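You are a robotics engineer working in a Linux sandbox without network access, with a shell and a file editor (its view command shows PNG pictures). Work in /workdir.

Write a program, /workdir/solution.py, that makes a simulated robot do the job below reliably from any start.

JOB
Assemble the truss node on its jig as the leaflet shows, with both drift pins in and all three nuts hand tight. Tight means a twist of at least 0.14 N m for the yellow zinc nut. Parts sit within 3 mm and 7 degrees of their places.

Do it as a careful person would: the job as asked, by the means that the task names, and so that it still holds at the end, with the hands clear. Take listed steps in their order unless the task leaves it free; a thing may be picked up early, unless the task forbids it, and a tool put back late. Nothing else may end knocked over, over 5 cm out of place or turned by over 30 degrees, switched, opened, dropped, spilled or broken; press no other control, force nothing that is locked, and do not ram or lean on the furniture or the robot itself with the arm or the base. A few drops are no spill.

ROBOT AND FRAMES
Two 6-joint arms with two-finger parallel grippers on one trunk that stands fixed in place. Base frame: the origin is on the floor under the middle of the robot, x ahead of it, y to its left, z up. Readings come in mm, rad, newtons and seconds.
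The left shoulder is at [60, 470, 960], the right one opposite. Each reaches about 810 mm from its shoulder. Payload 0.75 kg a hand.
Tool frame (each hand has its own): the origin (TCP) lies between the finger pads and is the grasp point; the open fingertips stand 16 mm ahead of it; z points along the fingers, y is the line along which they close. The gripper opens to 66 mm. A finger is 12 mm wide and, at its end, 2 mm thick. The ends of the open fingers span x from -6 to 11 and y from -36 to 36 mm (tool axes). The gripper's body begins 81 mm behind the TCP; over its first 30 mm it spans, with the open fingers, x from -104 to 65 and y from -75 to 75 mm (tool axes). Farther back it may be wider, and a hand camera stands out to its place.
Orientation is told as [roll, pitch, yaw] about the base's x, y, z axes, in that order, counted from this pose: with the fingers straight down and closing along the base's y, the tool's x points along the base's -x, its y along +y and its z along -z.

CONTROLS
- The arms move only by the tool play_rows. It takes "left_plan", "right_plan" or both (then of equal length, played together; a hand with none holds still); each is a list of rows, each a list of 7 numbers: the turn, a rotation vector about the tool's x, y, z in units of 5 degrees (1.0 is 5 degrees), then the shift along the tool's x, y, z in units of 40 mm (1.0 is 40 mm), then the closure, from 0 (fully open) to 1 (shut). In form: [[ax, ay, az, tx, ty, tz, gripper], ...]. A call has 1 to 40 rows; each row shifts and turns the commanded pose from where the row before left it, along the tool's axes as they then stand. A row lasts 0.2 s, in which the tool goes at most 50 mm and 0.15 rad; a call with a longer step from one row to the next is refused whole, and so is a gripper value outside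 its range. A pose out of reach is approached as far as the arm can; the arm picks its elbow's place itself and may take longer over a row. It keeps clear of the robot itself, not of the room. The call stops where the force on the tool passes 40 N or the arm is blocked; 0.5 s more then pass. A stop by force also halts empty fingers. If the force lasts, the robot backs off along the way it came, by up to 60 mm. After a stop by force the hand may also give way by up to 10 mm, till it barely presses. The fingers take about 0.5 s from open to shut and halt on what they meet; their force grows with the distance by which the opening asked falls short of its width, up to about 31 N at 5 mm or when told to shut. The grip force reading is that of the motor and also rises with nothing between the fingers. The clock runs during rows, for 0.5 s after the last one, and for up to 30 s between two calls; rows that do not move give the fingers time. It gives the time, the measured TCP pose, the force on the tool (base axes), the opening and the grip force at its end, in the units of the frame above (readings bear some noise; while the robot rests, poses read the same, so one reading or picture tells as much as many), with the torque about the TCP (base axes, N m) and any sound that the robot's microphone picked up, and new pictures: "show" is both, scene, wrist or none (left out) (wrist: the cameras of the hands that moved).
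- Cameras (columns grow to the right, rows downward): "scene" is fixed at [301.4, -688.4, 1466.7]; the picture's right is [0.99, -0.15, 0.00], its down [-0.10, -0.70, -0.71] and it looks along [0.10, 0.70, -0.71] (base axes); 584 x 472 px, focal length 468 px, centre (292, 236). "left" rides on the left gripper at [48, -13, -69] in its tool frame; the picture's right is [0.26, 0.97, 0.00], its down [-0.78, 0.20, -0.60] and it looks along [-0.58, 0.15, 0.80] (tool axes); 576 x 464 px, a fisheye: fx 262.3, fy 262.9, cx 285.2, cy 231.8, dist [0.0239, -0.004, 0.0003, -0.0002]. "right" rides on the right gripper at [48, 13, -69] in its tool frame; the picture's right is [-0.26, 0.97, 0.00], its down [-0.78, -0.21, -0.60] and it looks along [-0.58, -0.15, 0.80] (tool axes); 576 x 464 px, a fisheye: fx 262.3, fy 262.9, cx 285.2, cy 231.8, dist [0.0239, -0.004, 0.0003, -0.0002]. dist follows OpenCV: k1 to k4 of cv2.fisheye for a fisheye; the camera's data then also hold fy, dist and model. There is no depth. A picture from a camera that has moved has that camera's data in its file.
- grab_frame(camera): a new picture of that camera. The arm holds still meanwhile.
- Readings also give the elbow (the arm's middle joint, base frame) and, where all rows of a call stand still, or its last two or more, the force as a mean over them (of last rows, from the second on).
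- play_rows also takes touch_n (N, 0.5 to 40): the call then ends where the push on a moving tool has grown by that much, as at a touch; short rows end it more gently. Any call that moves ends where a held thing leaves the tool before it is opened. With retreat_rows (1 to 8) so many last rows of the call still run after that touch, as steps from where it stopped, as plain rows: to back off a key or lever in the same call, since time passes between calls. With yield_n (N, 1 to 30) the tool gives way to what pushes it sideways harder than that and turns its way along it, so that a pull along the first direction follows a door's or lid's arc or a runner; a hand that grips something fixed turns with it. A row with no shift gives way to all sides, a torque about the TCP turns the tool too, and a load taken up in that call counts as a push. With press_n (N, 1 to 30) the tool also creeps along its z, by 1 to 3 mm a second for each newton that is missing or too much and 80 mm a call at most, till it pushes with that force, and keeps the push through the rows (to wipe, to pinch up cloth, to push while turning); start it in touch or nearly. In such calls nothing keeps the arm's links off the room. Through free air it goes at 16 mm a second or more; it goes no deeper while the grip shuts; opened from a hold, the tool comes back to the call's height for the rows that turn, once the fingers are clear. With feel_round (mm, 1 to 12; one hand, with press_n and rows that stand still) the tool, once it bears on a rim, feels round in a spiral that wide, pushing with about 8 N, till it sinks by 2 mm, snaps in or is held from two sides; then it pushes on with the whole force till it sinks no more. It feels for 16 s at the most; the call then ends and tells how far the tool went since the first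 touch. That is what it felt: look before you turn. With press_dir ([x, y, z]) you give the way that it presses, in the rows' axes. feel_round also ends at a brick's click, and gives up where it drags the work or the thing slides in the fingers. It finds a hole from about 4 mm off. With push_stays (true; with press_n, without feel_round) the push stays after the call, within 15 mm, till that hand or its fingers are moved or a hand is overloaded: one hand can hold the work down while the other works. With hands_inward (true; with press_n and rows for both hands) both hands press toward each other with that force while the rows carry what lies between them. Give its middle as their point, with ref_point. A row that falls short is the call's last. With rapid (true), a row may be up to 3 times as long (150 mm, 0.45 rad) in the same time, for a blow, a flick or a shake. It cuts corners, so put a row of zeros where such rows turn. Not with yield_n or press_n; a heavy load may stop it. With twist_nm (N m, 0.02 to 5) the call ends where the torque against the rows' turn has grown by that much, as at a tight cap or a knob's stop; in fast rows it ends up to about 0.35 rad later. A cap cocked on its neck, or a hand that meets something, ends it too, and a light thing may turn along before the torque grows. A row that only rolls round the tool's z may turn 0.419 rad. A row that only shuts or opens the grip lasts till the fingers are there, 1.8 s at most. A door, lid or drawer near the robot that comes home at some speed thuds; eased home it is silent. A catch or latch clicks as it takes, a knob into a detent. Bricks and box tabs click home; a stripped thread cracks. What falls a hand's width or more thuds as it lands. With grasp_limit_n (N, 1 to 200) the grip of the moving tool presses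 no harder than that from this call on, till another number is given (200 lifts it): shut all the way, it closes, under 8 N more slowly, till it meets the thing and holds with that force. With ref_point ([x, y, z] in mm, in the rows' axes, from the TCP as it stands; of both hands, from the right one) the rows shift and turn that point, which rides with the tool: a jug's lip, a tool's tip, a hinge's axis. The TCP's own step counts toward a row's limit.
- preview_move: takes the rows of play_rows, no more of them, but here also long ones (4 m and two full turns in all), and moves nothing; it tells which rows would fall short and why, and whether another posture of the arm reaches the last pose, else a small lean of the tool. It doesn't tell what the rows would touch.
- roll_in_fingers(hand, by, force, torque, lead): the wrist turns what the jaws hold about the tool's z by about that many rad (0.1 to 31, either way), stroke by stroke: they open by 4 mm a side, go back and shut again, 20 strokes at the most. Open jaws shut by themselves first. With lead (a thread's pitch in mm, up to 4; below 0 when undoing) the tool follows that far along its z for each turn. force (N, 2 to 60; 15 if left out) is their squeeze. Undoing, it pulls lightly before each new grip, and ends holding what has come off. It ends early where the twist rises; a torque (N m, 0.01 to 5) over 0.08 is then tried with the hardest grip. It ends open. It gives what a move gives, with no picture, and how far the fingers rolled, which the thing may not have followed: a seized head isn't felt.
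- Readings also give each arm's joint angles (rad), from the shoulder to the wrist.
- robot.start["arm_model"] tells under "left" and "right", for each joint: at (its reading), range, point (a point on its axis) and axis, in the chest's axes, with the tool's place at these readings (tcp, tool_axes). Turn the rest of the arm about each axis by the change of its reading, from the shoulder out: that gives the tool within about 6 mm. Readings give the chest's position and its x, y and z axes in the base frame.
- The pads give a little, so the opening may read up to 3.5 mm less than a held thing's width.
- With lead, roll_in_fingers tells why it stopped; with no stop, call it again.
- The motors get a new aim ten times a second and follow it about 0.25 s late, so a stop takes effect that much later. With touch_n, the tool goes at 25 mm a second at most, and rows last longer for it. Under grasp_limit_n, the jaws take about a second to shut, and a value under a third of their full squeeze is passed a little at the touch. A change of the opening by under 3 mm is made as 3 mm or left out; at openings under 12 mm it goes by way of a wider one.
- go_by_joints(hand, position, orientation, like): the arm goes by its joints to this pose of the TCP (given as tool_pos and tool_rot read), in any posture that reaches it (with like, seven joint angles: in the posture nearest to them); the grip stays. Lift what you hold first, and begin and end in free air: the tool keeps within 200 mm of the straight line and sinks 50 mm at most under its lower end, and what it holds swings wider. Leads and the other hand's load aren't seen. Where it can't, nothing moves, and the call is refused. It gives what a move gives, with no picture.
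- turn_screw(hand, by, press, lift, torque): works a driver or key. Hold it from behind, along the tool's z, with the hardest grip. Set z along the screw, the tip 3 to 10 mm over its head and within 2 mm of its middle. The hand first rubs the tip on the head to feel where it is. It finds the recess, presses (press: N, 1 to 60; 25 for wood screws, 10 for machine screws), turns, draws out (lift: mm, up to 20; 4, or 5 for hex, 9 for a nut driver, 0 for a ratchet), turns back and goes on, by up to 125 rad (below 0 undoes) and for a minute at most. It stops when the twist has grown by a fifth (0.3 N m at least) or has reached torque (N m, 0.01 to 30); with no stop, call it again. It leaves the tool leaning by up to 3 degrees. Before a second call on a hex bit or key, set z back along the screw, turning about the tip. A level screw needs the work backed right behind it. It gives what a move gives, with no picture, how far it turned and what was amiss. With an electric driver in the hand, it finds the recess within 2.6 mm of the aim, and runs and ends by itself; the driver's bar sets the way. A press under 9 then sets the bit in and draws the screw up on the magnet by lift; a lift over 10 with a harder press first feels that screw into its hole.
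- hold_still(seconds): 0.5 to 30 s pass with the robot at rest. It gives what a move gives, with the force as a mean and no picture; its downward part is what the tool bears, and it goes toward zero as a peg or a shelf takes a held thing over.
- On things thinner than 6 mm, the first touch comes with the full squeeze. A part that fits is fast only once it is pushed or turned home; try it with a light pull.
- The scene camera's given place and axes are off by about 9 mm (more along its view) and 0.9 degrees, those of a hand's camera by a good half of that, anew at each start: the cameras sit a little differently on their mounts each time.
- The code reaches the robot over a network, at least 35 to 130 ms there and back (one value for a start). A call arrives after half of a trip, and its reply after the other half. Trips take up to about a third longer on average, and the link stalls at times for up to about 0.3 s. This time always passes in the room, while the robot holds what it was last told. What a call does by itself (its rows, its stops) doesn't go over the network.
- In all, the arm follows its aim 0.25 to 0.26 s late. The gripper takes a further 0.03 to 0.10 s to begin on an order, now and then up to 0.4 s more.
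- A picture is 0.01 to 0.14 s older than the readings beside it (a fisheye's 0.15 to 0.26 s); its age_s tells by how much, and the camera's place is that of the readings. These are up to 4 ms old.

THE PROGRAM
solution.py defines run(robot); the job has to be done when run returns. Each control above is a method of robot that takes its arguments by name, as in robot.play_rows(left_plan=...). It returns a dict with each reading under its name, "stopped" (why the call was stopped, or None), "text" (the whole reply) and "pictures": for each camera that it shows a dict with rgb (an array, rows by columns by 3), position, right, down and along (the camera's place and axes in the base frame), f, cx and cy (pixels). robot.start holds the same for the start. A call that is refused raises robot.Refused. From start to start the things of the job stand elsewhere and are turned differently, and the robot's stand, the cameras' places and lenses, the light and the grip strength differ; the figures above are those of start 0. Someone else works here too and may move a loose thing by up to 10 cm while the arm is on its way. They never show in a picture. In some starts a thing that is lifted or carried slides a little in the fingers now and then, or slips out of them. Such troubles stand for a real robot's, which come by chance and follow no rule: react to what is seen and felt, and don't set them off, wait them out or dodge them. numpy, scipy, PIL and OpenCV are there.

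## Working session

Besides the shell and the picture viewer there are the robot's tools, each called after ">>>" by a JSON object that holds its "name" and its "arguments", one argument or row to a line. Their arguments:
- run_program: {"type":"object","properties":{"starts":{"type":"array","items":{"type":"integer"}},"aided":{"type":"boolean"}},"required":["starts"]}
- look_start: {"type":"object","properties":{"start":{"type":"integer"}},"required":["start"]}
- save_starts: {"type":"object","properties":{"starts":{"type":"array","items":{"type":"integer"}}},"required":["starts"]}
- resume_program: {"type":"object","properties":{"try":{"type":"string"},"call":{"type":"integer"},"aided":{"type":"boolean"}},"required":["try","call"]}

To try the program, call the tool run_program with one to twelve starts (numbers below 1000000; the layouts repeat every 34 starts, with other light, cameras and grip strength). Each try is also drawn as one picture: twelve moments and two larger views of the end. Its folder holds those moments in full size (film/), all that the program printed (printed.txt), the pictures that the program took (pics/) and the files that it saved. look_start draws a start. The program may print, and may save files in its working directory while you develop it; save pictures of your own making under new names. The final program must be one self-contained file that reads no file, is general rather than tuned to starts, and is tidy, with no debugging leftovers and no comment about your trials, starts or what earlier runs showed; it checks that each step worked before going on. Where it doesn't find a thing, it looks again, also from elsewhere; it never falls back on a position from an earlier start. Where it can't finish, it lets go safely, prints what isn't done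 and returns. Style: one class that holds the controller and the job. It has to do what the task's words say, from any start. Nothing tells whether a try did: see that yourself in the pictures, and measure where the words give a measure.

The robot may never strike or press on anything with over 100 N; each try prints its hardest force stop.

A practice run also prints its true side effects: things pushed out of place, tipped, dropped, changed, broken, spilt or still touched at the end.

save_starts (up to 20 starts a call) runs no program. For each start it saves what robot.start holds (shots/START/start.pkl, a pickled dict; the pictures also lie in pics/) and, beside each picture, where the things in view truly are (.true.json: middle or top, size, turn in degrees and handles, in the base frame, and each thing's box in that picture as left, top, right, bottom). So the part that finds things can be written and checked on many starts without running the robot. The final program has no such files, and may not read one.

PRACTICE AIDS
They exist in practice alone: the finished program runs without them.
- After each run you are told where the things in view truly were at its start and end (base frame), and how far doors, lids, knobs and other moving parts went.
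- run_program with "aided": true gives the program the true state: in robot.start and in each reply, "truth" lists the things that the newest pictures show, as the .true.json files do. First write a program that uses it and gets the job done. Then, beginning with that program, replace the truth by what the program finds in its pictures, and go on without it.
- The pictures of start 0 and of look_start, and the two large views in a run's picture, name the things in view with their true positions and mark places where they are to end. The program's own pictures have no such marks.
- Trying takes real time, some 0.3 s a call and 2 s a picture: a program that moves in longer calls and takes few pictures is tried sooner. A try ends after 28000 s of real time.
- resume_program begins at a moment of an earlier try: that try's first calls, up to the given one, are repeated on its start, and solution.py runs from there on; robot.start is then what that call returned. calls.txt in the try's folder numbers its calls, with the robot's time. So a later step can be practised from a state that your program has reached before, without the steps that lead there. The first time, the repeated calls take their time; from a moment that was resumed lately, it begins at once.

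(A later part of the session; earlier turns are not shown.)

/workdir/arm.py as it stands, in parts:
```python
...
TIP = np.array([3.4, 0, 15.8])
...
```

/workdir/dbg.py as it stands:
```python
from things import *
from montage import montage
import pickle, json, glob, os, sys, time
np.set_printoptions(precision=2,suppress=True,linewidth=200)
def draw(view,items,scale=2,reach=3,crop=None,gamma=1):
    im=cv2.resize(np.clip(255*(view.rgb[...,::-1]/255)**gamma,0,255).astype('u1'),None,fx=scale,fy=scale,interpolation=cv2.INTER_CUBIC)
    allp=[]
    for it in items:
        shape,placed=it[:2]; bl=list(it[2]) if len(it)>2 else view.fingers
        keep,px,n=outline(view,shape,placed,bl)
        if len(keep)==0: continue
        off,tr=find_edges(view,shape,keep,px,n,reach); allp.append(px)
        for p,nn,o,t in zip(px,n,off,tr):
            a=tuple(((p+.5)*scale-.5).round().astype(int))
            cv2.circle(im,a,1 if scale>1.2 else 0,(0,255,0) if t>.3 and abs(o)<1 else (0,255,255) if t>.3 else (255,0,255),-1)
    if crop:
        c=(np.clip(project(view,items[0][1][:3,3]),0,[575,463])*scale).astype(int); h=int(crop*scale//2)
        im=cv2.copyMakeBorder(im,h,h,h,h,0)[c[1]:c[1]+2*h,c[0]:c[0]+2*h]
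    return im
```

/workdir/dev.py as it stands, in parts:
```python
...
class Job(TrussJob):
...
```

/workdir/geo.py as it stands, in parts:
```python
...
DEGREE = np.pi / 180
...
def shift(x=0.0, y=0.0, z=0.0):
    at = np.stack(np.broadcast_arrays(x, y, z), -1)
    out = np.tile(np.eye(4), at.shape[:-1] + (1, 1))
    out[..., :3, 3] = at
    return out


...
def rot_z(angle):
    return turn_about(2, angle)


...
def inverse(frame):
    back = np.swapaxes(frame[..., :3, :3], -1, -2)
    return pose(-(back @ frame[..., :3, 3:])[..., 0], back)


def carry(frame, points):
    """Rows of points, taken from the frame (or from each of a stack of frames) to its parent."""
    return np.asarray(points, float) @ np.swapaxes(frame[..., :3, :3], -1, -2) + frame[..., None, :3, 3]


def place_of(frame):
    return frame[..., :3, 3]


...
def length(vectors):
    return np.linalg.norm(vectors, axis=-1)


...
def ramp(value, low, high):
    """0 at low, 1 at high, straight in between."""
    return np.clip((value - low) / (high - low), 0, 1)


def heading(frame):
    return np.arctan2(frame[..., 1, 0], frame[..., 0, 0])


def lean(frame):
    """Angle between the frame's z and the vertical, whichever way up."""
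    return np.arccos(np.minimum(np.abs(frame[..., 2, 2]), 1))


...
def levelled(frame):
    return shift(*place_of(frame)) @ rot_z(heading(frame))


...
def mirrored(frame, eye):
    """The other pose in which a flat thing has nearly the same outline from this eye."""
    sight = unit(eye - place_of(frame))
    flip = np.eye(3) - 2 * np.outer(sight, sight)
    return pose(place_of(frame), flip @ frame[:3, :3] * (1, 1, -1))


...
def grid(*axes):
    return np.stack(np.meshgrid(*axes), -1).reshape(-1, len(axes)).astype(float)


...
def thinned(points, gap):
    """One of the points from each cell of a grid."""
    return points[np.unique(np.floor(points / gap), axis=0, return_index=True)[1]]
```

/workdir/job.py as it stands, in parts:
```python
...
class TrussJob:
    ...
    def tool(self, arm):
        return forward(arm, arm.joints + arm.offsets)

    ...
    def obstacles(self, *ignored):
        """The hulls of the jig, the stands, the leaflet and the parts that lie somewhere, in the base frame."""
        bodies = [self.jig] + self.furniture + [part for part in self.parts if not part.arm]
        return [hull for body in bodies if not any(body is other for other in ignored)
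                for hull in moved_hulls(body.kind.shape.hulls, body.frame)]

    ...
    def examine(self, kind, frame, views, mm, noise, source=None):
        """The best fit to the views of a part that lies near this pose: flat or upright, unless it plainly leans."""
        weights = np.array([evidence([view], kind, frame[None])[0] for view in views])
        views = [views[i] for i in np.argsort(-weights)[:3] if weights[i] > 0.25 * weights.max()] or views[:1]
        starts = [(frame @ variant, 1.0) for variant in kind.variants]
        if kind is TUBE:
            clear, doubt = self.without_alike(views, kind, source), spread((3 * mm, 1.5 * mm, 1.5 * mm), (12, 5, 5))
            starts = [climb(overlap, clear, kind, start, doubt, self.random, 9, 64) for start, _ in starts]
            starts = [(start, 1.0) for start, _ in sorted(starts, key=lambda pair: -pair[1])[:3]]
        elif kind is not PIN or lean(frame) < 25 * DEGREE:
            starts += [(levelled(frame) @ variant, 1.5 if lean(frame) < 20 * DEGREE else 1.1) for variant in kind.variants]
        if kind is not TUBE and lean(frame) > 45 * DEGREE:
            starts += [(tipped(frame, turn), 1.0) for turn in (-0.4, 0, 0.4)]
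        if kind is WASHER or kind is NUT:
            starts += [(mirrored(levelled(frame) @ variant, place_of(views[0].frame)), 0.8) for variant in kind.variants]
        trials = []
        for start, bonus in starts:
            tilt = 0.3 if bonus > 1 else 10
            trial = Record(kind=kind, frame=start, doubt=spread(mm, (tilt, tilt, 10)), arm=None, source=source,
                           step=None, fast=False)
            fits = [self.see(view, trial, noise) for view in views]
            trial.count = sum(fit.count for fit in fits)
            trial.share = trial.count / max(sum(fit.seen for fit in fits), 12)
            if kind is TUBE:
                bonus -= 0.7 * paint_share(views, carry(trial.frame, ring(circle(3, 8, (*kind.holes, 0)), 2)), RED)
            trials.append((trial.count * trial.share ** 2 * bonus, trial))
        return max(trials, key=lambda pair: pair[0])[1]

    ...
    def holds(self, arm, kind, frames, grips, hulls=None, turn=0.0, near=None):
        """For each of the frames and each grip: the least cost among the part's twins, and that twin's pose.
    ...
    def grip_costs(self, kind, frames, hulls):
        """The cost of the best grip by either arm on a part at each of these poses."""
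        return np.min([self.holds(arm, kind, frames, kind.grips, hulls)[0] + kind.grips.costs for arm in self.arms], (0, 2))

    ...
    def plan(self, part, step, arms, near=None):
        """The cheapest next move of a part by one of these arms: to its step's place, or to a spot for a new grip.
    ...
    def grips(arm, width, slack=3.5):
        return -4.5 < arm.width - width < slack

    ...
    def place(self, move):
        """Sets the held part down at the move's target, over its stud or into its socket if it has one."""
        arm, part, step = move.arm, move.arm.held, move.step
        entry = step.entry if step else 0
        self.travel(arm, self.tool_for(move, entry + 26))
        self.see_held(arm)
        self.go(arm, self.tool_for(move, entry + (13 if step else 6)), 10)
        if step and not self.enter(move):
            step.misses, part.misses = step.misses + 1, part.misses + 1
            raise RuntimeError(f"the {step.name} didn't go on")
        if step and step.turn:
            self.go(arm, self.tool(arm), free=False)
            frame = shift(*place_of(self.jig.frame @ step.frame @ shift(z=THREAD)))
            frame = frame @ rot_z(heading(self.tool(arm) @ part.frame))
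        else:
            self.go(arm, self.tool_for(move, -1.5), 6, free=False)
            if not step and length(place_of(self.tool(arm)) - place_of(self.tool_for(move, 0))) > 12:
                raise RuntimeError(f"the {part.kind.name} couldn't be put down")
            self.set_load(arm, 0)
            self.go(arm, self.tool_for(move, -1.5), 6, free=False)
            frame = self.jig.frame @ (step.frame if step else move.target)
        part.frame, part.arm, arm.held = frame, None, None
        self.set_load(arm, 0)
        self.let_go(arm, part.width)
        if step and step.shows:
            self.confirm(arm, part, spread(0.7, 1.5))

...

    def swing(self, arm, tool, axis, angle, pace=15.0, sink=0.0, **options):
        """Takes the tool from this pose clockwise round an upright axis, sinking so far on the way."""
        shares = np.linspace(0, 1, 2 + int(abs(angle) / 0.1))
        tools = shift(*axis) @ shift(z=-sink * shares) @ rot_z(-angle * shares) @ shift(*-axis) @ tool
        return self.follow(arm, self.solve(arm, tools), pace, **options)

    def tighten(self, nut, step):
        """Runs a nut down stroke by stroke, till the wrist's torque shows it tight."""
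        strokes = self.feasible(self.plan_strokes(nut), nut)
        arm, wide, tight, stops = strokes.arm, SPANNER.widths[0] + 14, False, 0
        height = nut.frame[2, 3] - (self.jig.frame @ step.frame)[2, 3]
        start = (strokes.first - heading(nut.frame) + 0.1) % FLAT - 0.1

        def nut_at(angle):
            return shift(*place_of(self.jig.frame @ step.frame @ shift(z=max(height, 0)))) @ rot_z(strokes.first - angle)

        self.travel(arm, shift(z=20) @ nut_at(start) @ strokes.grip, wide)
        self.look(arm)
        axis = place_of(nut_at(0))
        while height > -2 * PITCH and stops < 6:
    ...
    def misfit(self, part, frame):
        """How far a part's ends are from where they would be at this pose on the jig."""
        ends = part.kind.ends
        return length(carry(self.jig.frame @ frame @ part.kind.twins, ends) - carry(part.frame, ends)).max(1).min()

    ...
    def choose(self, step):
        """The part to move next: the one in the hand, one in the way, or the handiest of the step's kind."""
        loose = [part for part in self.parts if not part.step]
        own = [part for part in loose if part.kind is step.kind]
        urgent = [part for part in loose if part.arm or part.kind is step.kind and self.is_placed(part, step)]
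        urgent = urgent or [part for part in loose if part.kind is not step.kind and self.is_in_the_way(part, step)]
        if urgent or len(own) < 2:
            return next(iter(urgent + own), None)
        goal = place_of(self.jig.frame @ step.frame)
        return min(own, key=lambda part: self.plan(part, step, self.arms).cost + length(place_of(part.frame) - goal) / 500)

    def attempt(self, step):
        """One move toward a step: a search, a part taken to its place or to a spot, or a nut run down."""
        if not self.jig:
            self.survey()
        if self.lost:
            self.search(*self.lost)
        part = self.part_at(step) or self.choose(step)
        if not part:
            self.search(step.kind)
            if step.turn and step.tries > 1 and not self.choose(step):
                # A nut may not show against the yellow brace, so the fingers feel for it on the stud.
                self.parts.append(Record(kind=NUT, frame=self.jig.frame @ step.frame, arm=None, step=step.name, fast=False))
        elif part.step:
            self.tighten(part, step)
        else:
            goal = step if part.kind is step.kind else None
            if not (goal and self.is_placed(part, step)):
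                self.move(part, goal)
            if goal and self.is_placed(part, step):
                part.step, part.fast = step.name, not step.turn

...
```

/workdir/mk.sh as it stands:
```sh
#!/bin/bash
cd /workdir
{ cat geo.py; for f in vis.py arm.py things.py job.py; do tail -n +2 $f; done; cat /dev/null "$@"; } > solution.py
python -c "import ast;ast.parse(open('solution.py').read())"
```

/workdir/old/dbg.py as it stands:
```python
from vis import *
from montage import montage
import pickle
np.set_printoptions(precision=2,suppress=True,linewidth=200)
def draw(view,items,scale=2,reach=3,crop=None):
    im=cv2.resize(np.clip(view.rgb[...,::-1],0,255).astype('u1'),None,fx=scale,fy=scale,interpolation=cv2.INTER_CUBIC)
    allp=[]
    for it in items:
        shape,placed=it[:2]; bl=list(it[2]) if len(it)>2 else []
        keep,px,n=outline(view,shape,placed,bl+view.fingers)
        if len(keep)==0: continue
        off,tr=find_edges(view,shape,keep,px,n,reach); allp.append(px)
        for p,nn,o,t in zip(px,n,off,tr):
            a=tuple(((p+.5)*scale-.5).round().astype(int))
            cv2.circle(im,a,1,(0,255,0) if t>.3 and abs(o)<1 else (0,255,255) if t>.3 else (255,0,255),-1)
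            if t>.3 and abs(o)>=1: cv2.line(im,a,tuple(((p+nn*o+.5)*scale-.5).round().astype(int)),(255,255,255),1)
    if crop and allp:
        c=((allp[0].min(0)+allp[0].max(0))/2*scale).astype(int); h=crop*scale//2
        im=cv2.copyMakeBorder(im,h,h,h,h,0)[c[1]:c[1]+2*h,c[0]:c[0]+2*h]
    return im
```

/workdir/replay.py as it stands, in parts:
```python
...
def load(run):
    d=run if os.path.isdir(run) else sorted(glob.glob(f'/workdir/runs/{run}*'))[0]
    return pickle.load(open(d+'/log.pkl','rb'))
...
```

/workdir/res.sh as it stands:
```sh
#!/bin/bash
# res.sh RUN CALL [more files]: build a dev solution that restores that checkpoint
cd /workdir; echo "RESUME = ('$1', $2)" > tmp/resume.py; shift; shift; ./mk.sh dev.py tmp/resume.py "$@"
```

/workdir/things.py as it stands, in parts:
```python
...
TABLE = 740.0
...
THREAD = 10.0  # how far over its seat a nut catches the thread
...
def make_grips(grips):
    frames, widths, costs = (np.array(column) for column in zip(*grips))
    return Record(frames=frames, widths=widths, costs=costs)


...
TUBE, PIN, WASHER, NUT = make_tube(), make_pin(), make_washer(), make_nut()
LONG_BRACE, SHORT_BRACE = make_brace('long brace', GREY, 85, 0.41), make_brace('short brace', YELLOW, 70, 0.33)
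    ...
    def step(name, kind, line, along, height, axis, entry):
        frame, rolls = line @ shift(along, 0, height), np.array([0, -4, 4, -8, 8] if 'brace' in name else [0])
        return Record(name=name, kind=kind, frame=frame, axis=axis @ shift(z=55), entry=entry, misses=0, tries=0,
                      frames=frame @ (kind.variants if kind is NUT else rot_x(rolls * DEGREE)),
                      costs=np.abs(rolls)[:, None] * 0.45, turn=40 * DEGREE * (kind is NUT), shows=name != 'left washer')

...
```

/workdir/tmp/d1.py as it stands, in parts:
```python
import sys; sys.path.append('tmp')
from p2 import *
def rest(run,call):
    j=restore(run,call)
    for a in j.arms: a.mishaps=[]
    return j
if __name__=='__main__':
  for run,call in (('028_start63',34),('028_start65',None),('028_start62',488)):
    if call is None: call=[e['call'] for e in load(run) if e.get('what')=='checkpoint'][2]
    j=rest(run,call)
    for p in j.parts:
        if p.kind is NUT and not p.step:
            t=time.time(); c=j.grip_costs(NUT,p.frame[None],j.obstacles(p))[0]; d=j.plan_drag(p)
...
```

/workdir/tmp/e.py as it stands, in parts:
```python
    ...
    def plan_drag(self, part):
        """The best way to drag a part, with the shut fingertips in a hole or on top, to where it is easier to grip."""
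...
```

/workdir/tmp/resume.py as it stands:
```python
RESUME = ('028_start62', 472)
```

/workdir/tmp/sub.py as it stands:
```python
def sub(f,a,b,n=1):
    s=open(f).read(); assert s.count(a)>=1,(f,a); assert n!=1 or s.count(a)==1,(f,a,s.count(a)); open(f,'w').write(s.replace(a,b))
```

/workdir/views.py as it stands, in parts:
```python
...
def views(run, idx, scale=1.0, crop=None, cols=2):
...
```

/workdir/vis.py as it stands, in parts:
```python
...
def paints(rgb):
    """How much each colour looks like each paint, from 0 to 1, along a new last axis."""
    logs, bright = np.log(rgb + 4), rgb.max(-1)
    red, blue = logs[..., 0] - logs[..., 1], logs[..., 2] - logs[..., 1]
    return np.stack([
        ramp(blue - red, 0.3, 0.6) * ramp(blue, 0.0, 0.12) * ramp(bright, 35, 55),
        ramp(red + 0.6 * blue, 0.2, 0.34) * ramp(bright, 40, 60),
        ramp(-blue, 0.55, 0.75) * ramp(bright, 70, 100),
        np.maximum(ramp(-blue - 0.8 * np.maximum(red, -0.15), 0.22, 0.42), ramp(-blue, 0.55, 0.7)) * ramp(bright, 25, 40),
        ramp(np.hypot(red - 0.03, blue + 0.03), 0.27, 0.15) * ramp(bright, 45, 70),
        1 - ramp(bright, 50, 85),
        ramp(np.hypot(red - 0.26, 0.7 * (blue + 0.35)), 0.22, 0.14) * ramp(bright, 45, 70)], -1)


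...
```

```bash
cd /workdir && cat tmp/p2.py | head -30; cat > tmp/d3.py <<'EOF'
import sys; sys.path.append('tmp')
from d1 import *
for run,call,kind in (('033_start131',345,LONG_BRACE),('033_start131',52,NUT),('033_start131',28,NUT),('033_start129',521,NUT)):
    j=rest(run,call)
    if j.lost:
        e=[e for e in load(run) if e.get('what')=='inspect' and e['kind']==kind.name and e['view']>call][0]
        j.parts.append(Record(kind=kind,frame=j.jig.frame@e['onjig'],arm=None,step=None))
    for p in j.parts:
        if p.kind is kind and not p.step:
            t=time.time(); c=j.grip_costs(kind,p.frame[None],j.obstacles(p))[0]; d=j.plan_drag(p)
            print(run,call,place_of(inverse(j.jig.frame)@p.frame),'grip %.1f'%c,'drag %.1f'%d.cost,*((d.arm.name,place_of(d.pull),d.tool[:3,2],carry(d.tool,[TIP])[0],place_of(d.end),heading(d.end)/DEGREE) if hasattr(d,'arm') else ()),'%.1fs'%(time.time()-t))
EOF
python tmp/d3.py
```

```text
from replay import *
import io
exec(open('dev.py').read().split('class Logged')[0])
def restore(run, call=None):
    log=load(run); e=next(e for e in log if e.get('what')=='checkpoint' and (call is None or e['call']==call))
    j=TrussJob(Replay(log)); vars(j).update(Loader(io.BytesIO(e['state'])).load()); return j
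if __name__=='__main__':
  for run in ('019_start20','019_start11'):
    j=restore(run); t=next(p for p in j.parts if p.kind is TUBE); print(run, t.frame.round(2), j.jig.frame[:3,3], [(b.kind is LEAFLET, b.frame[:3,3].round(), heading(b.frame)) for b in j.furniture])
    print([x for x in truth(int(run[9:])) if 'tube' in x['name'] or 'rest' in x['name']])
    for arm in j.arms:
        for name,f in (('src',t.frame),('dst',j.jig.frame@make_steps()[0].frame)):
            a=j.holds(arm,TUBE,f[None],TUBE.grips)[0][0]; b=j.holds(arm,TUBE,f[None],TUBE.grips,j.obstacles(t))[0][0]
            print(arm.name,name,np.isfinite(a).sum(),a.min(),np.isfinite(b).sum(),b.min())
033_start131 345 [134.64 330.95  26.21] grip inf drag 1.3 left [-46.19 -19.13   0.  ] [ 0. -0. -1.] [519.83 418.51 785.99] [473.73 336.28 766.35] 90.0861894301474 2.2s
033_start131 52 [ 296.95 -159.92    5.24] grip 4.5 drag 3.8 right [-26.   0.   0.] [ 0.55  0.15 -0.82] [ 663.43 -130.65  752.6 ] [ 633.47 -131.71  745.23] -85.39388212276492 0.9s
033_start131 52 [  86.7  -158.5    17.07] grip 0.3 drag 1.0 right [ 18.38 -18.38   0.  ] [ 0.  0. -1.] [ 449.23 -130.03  761.58] [ 467.61 -148.41  757.08] -145.06117947317512 7.0s
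033_start131 52 [233.55 -10.92   8.99] grip inf drag 9.8 left [24.02  9.95  0.  ] [ 0.61 -0.35 -0.71] [599.32  15.6  760.56] [620.28  27.32 743.36] 0.0 0.1sTraceback (most recent call last):
  File "/workdir/tmp/d3.py", line 4, in <module>
    j=rest(run,call)
  File "/workdir/tmp/d1.py", line 4, in rest
    j=restore(run,call)
  File "/workdir/tmp/p2.py", line 5, in restore
    log=load(run); e=next(e for e in log if e.get('what')=='checkpoint' and (call is None or e['call']==call))
                     ~~~~^^^^^^^^^^^^^^^^^^^^^^^^^^^^^^^^^^^^^^^^^^^^^^^^^^^^^^^^^^^^^^^^^^^^^^^^^^^^^^^^^^^^^
StopIteration
```

```bash
cd /workdir && cat > tmp/stop.py <<'EOF'
_undone = Job.undone
Job.undone = lambda s: [st for st in _undone(s) if st.name in ('tube strut', 'long brace', 'short brace')]
EOF
./res.sh 033_start131 332 tmp/stop.py
```

```text
(no output)
```

>>> {"name": "resume_program", "arguments": {
  "try": "033_start131",
  "call": 332
}}

```text
start 131: the program ran to its end; ended at 706 s after 83 calls; force stops 0; side effects: none; picture: runs/034_start131/film.png
truly, at the start (base frame, mm): long flat brace middle [470.0, 423.0, 765.0], turned -109.0 degrees; short flat brace middle [551.0, 395.0, 765.0], turned -109.0 degrees; tube strut middle [604.0, 227.0, 757.0], turned -142.0 degrees; drift pin middle [578.0, -235.0, 792.0], turned -90.0 degrees; drift pin middle [578.0, -315.0, 792.0], turned -90.0 degrees; large washer middle [493.0, -216.0, 759.0], turned -90.0 degrees; large washer middle [493.0, -274.0, 759.0], turned -90.0 degrees; large washer middle [493.0, -332.0, 759.0], turned -90.0 degrees; yellow zinc nut middle [584.0, 15.0, 757.0], turned 38.0 degrees; yellow zinc nut middle [657.0, -129.0, 745.0], turned -1.0 degrees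; yellow zinc nut middle [447.0, -128.0, 757.0], turned 121.0 degrees; fixings holder middle [496.0, -274.0, 760.0], turned -90.0 degrees; brace rest middle [551.0, 395.0, 750.0], turned -109.0 degrees; truss node leaflet middle [818.0, -42.0, 873.0], turned -91.0 degrees
truly, at the end (base frame, mm): long flat brace middle [474.0, 143.0, 780.0], turned -135.0 degrees; short flat brace middle [463.0, -74.0, 780.0], turned 135.0 degrees; tube strut middle [496.0, 29.0, 780.0], turned -90.0 degrees; drift pin middle [578.0, -235.0, 792.0], turned -90.0 degrees; drift pin middle [578.0, -315.0, 792.0], turned -90.0 degrees; large washer middle [493.0, -216.0, 759.0], turned -90.0 degrees; large washer middle [493.0, -274.0, 759.0], turned -90.0 degrees; large washer middle [493.0, -332.0, 759.0], turned -90.0 degrees; yellow zinc nut middle [360.0, 180.0, 797.0], turned 90.0 degrees; yellow zinc nut middle [657.0, -129.0, 745.0], turned -1.0 degrees; yellow zinc nut middle [447.0, -128.0, 757.0], turned 121.0 degrees; brace rest middle [551.0, 395.0, 750.0], turned -109.0 degrees; fixings holder middle [496.0, -274.0, 760.0], turned -90.0 degrees
dragged long brace
The truss node is assembled.
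```

```bash
cd /workdir && cat > tmp/stop.py <<'EOF'
_undone = Job.undone
Job.undone = lambda s: [st for st in _undone(s) if st.name in ('tube strut',)]
EOF
./res.sh 033_start131 37 tmp/stop.py
```

```text
(no output)
```

>>> {"name": "resume_program", "arguments": {
  "try": "033_start131",
  "call": 37
}}

```text
start 131: the program ran to its end; ended at 267 s after 111 calls; force stops 0; side effects: none; picture: runs/035_start131/film.png
truly, at the start (base frame, mm): long flat brace middle [470.0, 423.0, 765.0], turned -109.0 degrees; short flat brace middle [551.0, 395.0, 765.0], turned -109.0 degrees; tube strut middle [604.0, 227.0, 757.0], turned -142.0 degrees; drift pin middle [578.0, -235.0, 792.0], turned -90.0 degrees; drift pin middle [578.0, -315.0, 792.0], turned -90.0 degrees; large washer middle [493.0, -216.0, 759.0], turned -90.0 degrees; large washer middle [493.0, -274.0, 759.0], turned -90.0 degrees; large washer middle [493.0, -332.0, 759.0], turned -90.0 degrees; yellow zinc nut middle [584.0, 15.0, 757.0], turned 38.0 degrees; yellow zinc nut middle [657.0, -129.0, 745.0], turned -1.0 degrees; yellow zinc nut middle [447.0, -128.0, 757.0], turned 121.0 degrees; fixings holder middle [496.0, -274.0, 760.0], turned -90.0 degrees; brace rest middle [551.0, 395.0, 750.0], turned -109.0 degrees; truss node leaflet middle [818.0, -42.0, 873.0], turned -91.0 degrees
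truly, at the end (base frame, mm): 
dragged nut
dragged nut
dragged nut
dragged nut
The truss node is assembled.
```

```bash
cd /workdir && python show.py 035_start131 0 80 -q | grep -v "jig v\|held " | sed 's/parts.*(.nut/parts ...(nut/' | cut -c1-200 | head -40
```

```text
== tube strut call 37 index 0
   parts ...(nut', [595.0, 18.0, 752.0], np.float32(0.64))]
   drag {'kind': 'nut', 'arm': 'left', 'cost': np.float64(9.44), 'pull': array([24., 10.,  0.]), 'toolz': array([ 0.45, -0.45, -0.77]), 'took': 0.1}
   inspect nut v9 share 0.99 n 50 change [ 1.44 -0.2  -1.81] at [596.01  18.25 749.84] onjig [233.32 -10.08   9.81] yaw -91.5 lean 52.7
== tube strut call 50 index 13
   parts ...(nut', [595.0, 18.0, 750.0], np.float32(0.7))]
   drag {'kind': 'nut', 'arm': 'left', 'cost': np.float64(10.01), 'pull': array([24., 10.,  0.]), 'toolz': array([ 0.45, -0.45, -0.77]), 'took': 0.1}
   inspect nut v22 share 0.89 n 44 change [ 0.54  0.3  -0.32] at [595.5   18.03 749.9 ] onjig [232.8  -10.29   9.86] yaw -90.2 lean 51.5
== tube strut call 63 index 26
   parts ...(nut', [590.0, 19.0, 749.0], np.float32(0.52))]
   drag {'kind': 'nut', 'arm': 'left', 'cost': np.float64(9.3), 'pull': array([24., 10.,  0.]), 'toolz': array([ 0.45, -0.45, -0.77]), 'took': 0.1}
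   inspect nut v35 share 0.49 n 25 change [-0.22  0.17  0.77] at [589.71  19.1  749.36] onjig [227.    -9.21   9.31] yaw -104.8 lean 89.3
== tube strut call 76 index 39
   parts ...(nut', [601.0, 18.0, 749.0], np.float32(0.61))]
   drag {'kind': 'nut', 'arm': 'left', 'cost': np.float64(10.76), 'pull': array([24., 10.,  0.]), 'toolz': array([ 0.61, -0.35, -0.71]), 'took': 0.0}
   inspect nut v48 share 0.76 n 62 change [-0.81  0.93  1.15] at [600.59  18.81 749.71] onjig [237.89  -9.51   9.66] yaw 89.4 lean 89.3
== tube strut call 89 index 52
   parts ...(nut', [614.0, 24.0, 747.0], np.float32(0.75))]
   inspect nut v61 share 0.85 n 75 change [ 0.55 -0.52 -1.  ] at [614.48  23.48 745.52] onjig [251.77  -4.81   5.47] yaw -129.8 lean 0.1
== tube strut call 113 index 76
   inspect tube strut v79 share 0.79 n 98 change [-0.28  1.15  0.65] at [606.72 226.59 758.17] onjig [243.68 198.36  18.05] yaw -51.9 lean 10.1
```

```bash
cd /workdir; cp job.py old/job_v6.py; awk 'length>120 {print FILENAME":"FNR": "$0}' geo.py vis.py arm.py things.py job.py; python -m pyflakes --version; python -m pycodestyle --version
```

```text
vis.py:51:         np.maximum(ramp(-blue - 0.8 * np.maximum(red, -0.15), 0.22, 0.42), ramp(-blue, 0.55, 0.7)) * ramp(bright, 25, 40),
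arm.py:52:     return [981 * (lumps[..., 1:] - lumps[..., :1]) for lumps in (1.16 * elbow + 1.135 * wrist + 0.46 * tool, mass * tool)]
arm.py:111: BODY_POINTS = np.vstack([grid((-30, 0, 35), np.linspace(-75, 75, 7), [-78]), grid((-106, -80, -55), (-42, 0, 42), [-81]),
things.py:98:                   holes=holes, stances=stances, grips=make_grips(grips), half=half, ends=np.outer((1, -1), end), probe=probe,
things.py:177:                       costs=np.abs(rolls)[:, None] * 0.45, turn=40 * DEGREE * (kind is NUT), shows=name != 'left washer')
job.py:72:         """Sends the motors straight to an aim near by, which is more exact than rows; gives why they stopped, or None."""
job.py:139:         """Comes down to a pose, and again, while friction leaves the point further off than so many mm along x, y and z.
job.py:350:             starts += [(levelled(frame) @ variant, 1.5 if lean(frame) < 20 * DEGREE else 1.1) for variant in kind.variants]
job.py:354:             starts += [(mirrored(levelled(frame) @ variant, place_of(views[0].frame)), 0.8) for variant in kind.variants]
job.py:418:         return ramp(afloat, *((13, 4) if part.kind is NUT else (60, 18))) * (1 if usual else 0.4 if part.kind is PIN else 0.7)
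job.py:447:                     frames.append(shift(*(at_a + at_b)[:2] / 2, TABLE) @ rot_z(yaw) @ shift(*-(seat_a + seat_b)[:2] / 2))
job.py:593:         return np.min([self.holds(arm, kind, frames, kind.grips, hulls)[0] + kind.grips.costs for arm in self.arms], (0, 2))
job.py:680:                 options.append(Record(arm=arm, cost=total.min(), tool=tools[(0, *best)], pull=pulls[pull], end=ends[pull]))
job.py:867:             return shift(*place_of(self.jig.frame @ step.frame @ shift(z=max(height, 0)))) @ rot_z(strokes.first - angle)
job.py:937:         return min(own, key=lambda part: self.plan(part, step, self.arms).cost + length(place_of(part.frame) - goal) / 500)
job.py:950:                 self.parts.append(Record(kind=NUT, frame=self.jig.frame @ step.frame, arm=None, step=step.name, fast=False))
python3.13: No module named pyflakes
python3.13: No module named pycodestyle
```

```bash
cd /workdir && cat > tmp/snd.py <<'EOF'
from replay import *
import glob, re, collections
c=collections.Counter()
for d in sorted(glob.glob('runs/'+sys.argv[1]+'_*')):
    log=load(d[5:]); i=-1
    for e in log:
        if e['name']!='note': i+=1
        if 'o' in e:
            t=e['o'].get('text','')
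            m=re.findall(r'[^\n]*(?:sound|heard|thud|crack|click)[^\n]*',t)
            if m: print(d[5:],i,e['stack'][-5:],m[0][:120])
EOF
python tmp/snd.py 033 | head -30
```

```text
033_start39 321 ['place', 'travel', 'follow', 'follow', 'play'] heard: thud
```

```bash
cd /workdir && cat > tmp/e.py <<'EOF'
exec(open('tmp/sub.py').read())
sub('vis.py', '''        np.maximum(ramp(-blue - 0.8 * np.maximum(red, -0.15), 0.22, 0.42), ramp(-blue, 0.55, 0.7)) * ramp(bright, 25, 40),
''', '''        np.maximum(ramp(brassy, 0.22, 0.42), ramp(-blue, 0.55, 0.7)) * ramp(bright, 25, 40),
''')
sub('vis.py', '''    red, blue = logs[..., 0] - logs[..., 1], logs[..., 2] - logs[..., 1]
''', '''    red, blue = logs[..., 0] - logs[..., 1], logs[..., 2] - logs[..., 1]
    brassy = -blue - 0.8 * np.maximum(red, -0.15)
''')
sub('arm.py', '''    return [981 * (lumps[..., 1:] - lumps[..., :1]) for lumps in (1.16 * elbow + 1.135 * wrist + 0.46 * tool, mass * tool)]
''', '''    moments = 1.16 * elbow + 1.135 * wrist + 0.46 * tool, mass * tool
    return [981 * (moment[..., 1:] - moment[..., :1]) for moment in moments]
''')
sub('arm.py', '''BODY_POINTS = np.vstack([grid((-30, 0, 35), np.linspace(-75, 75, 7), [-78]), grid((-106, -80, -55), (-42, 0, 42), [-81]),
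                         grid((38, 66), (-34, 0, 34), [-60]), grid((-106, 66), (-50, 50), [-135])])
''', '''BODY_POINTS = np.vstack([grid((-30, 0, 35), np.linspace(-75, 75, 7), [-78]), grid((38, 66), (-34, 0, 34), [-60]),
                         grid((-106, -80, -55), (-42, 0, 42), [-81]), grid((-106, 66), (-50, 50), [-135])])
''')
sub('things.py', '''                  holes=holes, stances=stances, grips=make_grips(grips), half=half, ends=np.outer((1, -1), end), probe=probe,
                  area=4 * np.sort(half)[1:].prod(), points=thinned(np.vstack([corners, shape.points]), 5))
''', '''                  holes=holes, stances=stances, grips=make_grips(grips), half=half, ends=np.outer((1, -1), end),
                  probe=probe, area=4 * np.sort(half)[1:].prod(), points=thinned(np.vstack([corners, shape.points]), 5))
''')
sub('things.py', '''                      costs=np.abs(rolls)[:, None] * 0.45, turn=40 * DEGREE * (kind is NUT), shows=name != 'left washer')
''', '''                      costs=np.abs(rolls)[:, None] * 0.45, turn=40 * DEGREE * (kind is NUT),
                      shows=name != 'left washer')
''')
sub('job.py', '"""Sends the motors straight to an aim near by, which is more exact than rows; gives why they stopped, or None."""', '"""Sends the motors straight to an aim near by, more exactly than rows do; gives why they stopped, or None."""')
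sub('job.py', '"""Comes down to a pose, and again, while friction leaves the point further off than so many mm along x, y and z.', '"""Comes down to a pose, and again, while the point is further off than so many mm along x, y and z.')
sub('job.py', '''        starts = [(frame @ variant, 1.0) for variant in kind.variants]
''', '''        starts, flats = [(start, 1.0) for start in frame @ kind.variants], levelled(frame) @ kind.variants
''')
sub('job.py', '''            starts += [(levelled(frame) @ variant, 1.5 if lean(frame) < 20 * DEGREE else 1.1) for variant in kind.variants]
''', '''            starts += [(flat, 1.5 if lean(frame) < 20 * DEGREE else 1.1) for flat in flats]
''')
sub('job.py', '''            starts += [(mirrored(levelled(frame) @ variant, place_of(views[0].frame)), 0.8) for variant in kind.variants]
''', '''            starts += [(mirrored(flat, place_of(views[0].frame)), 0.8) for flat in flats]
''')
sub('job.py', '''        return ramp(afloat, *((13, 4) if part.kind is NUT else (60, 18))) * (1 if usual else 0.4 if part.kind is PIN else 0.7)
''', '''        resting = ramp(afloat, 13, 4) if part.kind is NUT else ramp(afloat, 60, 18)
        return resting * (1 if usual else 0.4 if part.kind is PIN else 0.7)
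''')
sub('job.py', '''                    frames.append(shift(*(at_a + at_b)[:2] / 2, TABLE) @ rot_z(yaw) @ shift(*-(seat_a + seat_b)[:2] / 2))
''', '''                    at, seat = (at_a + at_b)[:2] / 2, (seat_a + seat_b)[:2] / 2
                    frames.append(shift(*at, TABLE) @ rot_z(yaw) @ shift(*-seat))
''')
sub('job.py', '''        return np.min([self.holds(arm, kind, frames, kind.grips, hulls)[0] + kind.grips.costs for arm in self.arms], (0, 2))
''', '''        costs = [self.holds(arm, kind, frames, kind.grips, hulls)[0] + kind.grips.costs for arm in self.arms]
        return np.min(costs, (0, 2))
''')
sub('job.py', '''                options.append(Record(arm=arm, cost=total.min(), tool=tools[(0, *best)], pull=pulls[pull], end=ends[pull]))
''', '''                options.append(Record(arm=arm, cost=total.min(), tool=tools[(0, *best)], pull=pulls[pull],
                                      end=ends[pull]))
''')
sub('job.py', '''        height = nut.frame[2, 3] - (self.jig.frame @ step.frame)[2, 3]
''', '''        height = place_of(inverse(self.jig.frame @ step.frame) @ nut.frame)[2]
''')
sub('job.py', '''            return shift(*place_of(self.jig.frame @ step.frame @ shift(z=max(height, 0)))) @ rot_z(strokes.first - angle)
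''', '''            return self.on_stud(step, max(height, 0), strokes.first - angle)
''')
sub('job.py', '''    def swing(self, arm, tool, axis, angle, pace=15.0, sink=0.0, **options):
''', '''    def on_stud(self, step, height, yaw):
        """The pose of a step's nut so far over its seat."""
        return shift(*place_of(self.jig.frame @ step.frame @ shift(z=height))) @ rot_z(yaw)

    def swing(self, arm, tool, axis, angle, pace=15.0, sink=0.0, **options):
''')
sub('job.py', '''            frame = shift(*place_of(self.jig.frame @ step.frame @ shift(z=THREAD)))
            frame = frame @ rot_z(heading(self.tool(arm) @ part.frame))
''', '''            frame = self.on_stud(step, THREAD, heading(self.tool(arm) @ part.frame))
''')
sub('job.py', '''        goal = place_of(self.jig.frame @ step.frame)
        return min(own, key=lambda part: self.plan(part, step, self.arms).cost + length(place_of(part.frame) - goal) / 500)
''', '''        return min(own, key=lambda part: self.plan(part, step, self.arms).cost + self.misfit(part, step.frame) / 500)
''')
sub('job.py', '''                self.parts.append(Record(kind=NUT, frame=self.jig.frame @ step.frame, arm=None, step=step.name, fast=False))
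''', '''                frame = self.on_stud(step, 0, 0)
                self.parts.append(Record(kind=NUT, frame=frame, arm=None, step=step.name, fast=False))
''')
EOF
python tmp/e.py; awk 'length>120 {print FILENAME":"FNR": "$0}' geo.py vis.py arm.py things.py job.py; ./mk.sh dev.py
```

```text
(no output)
```

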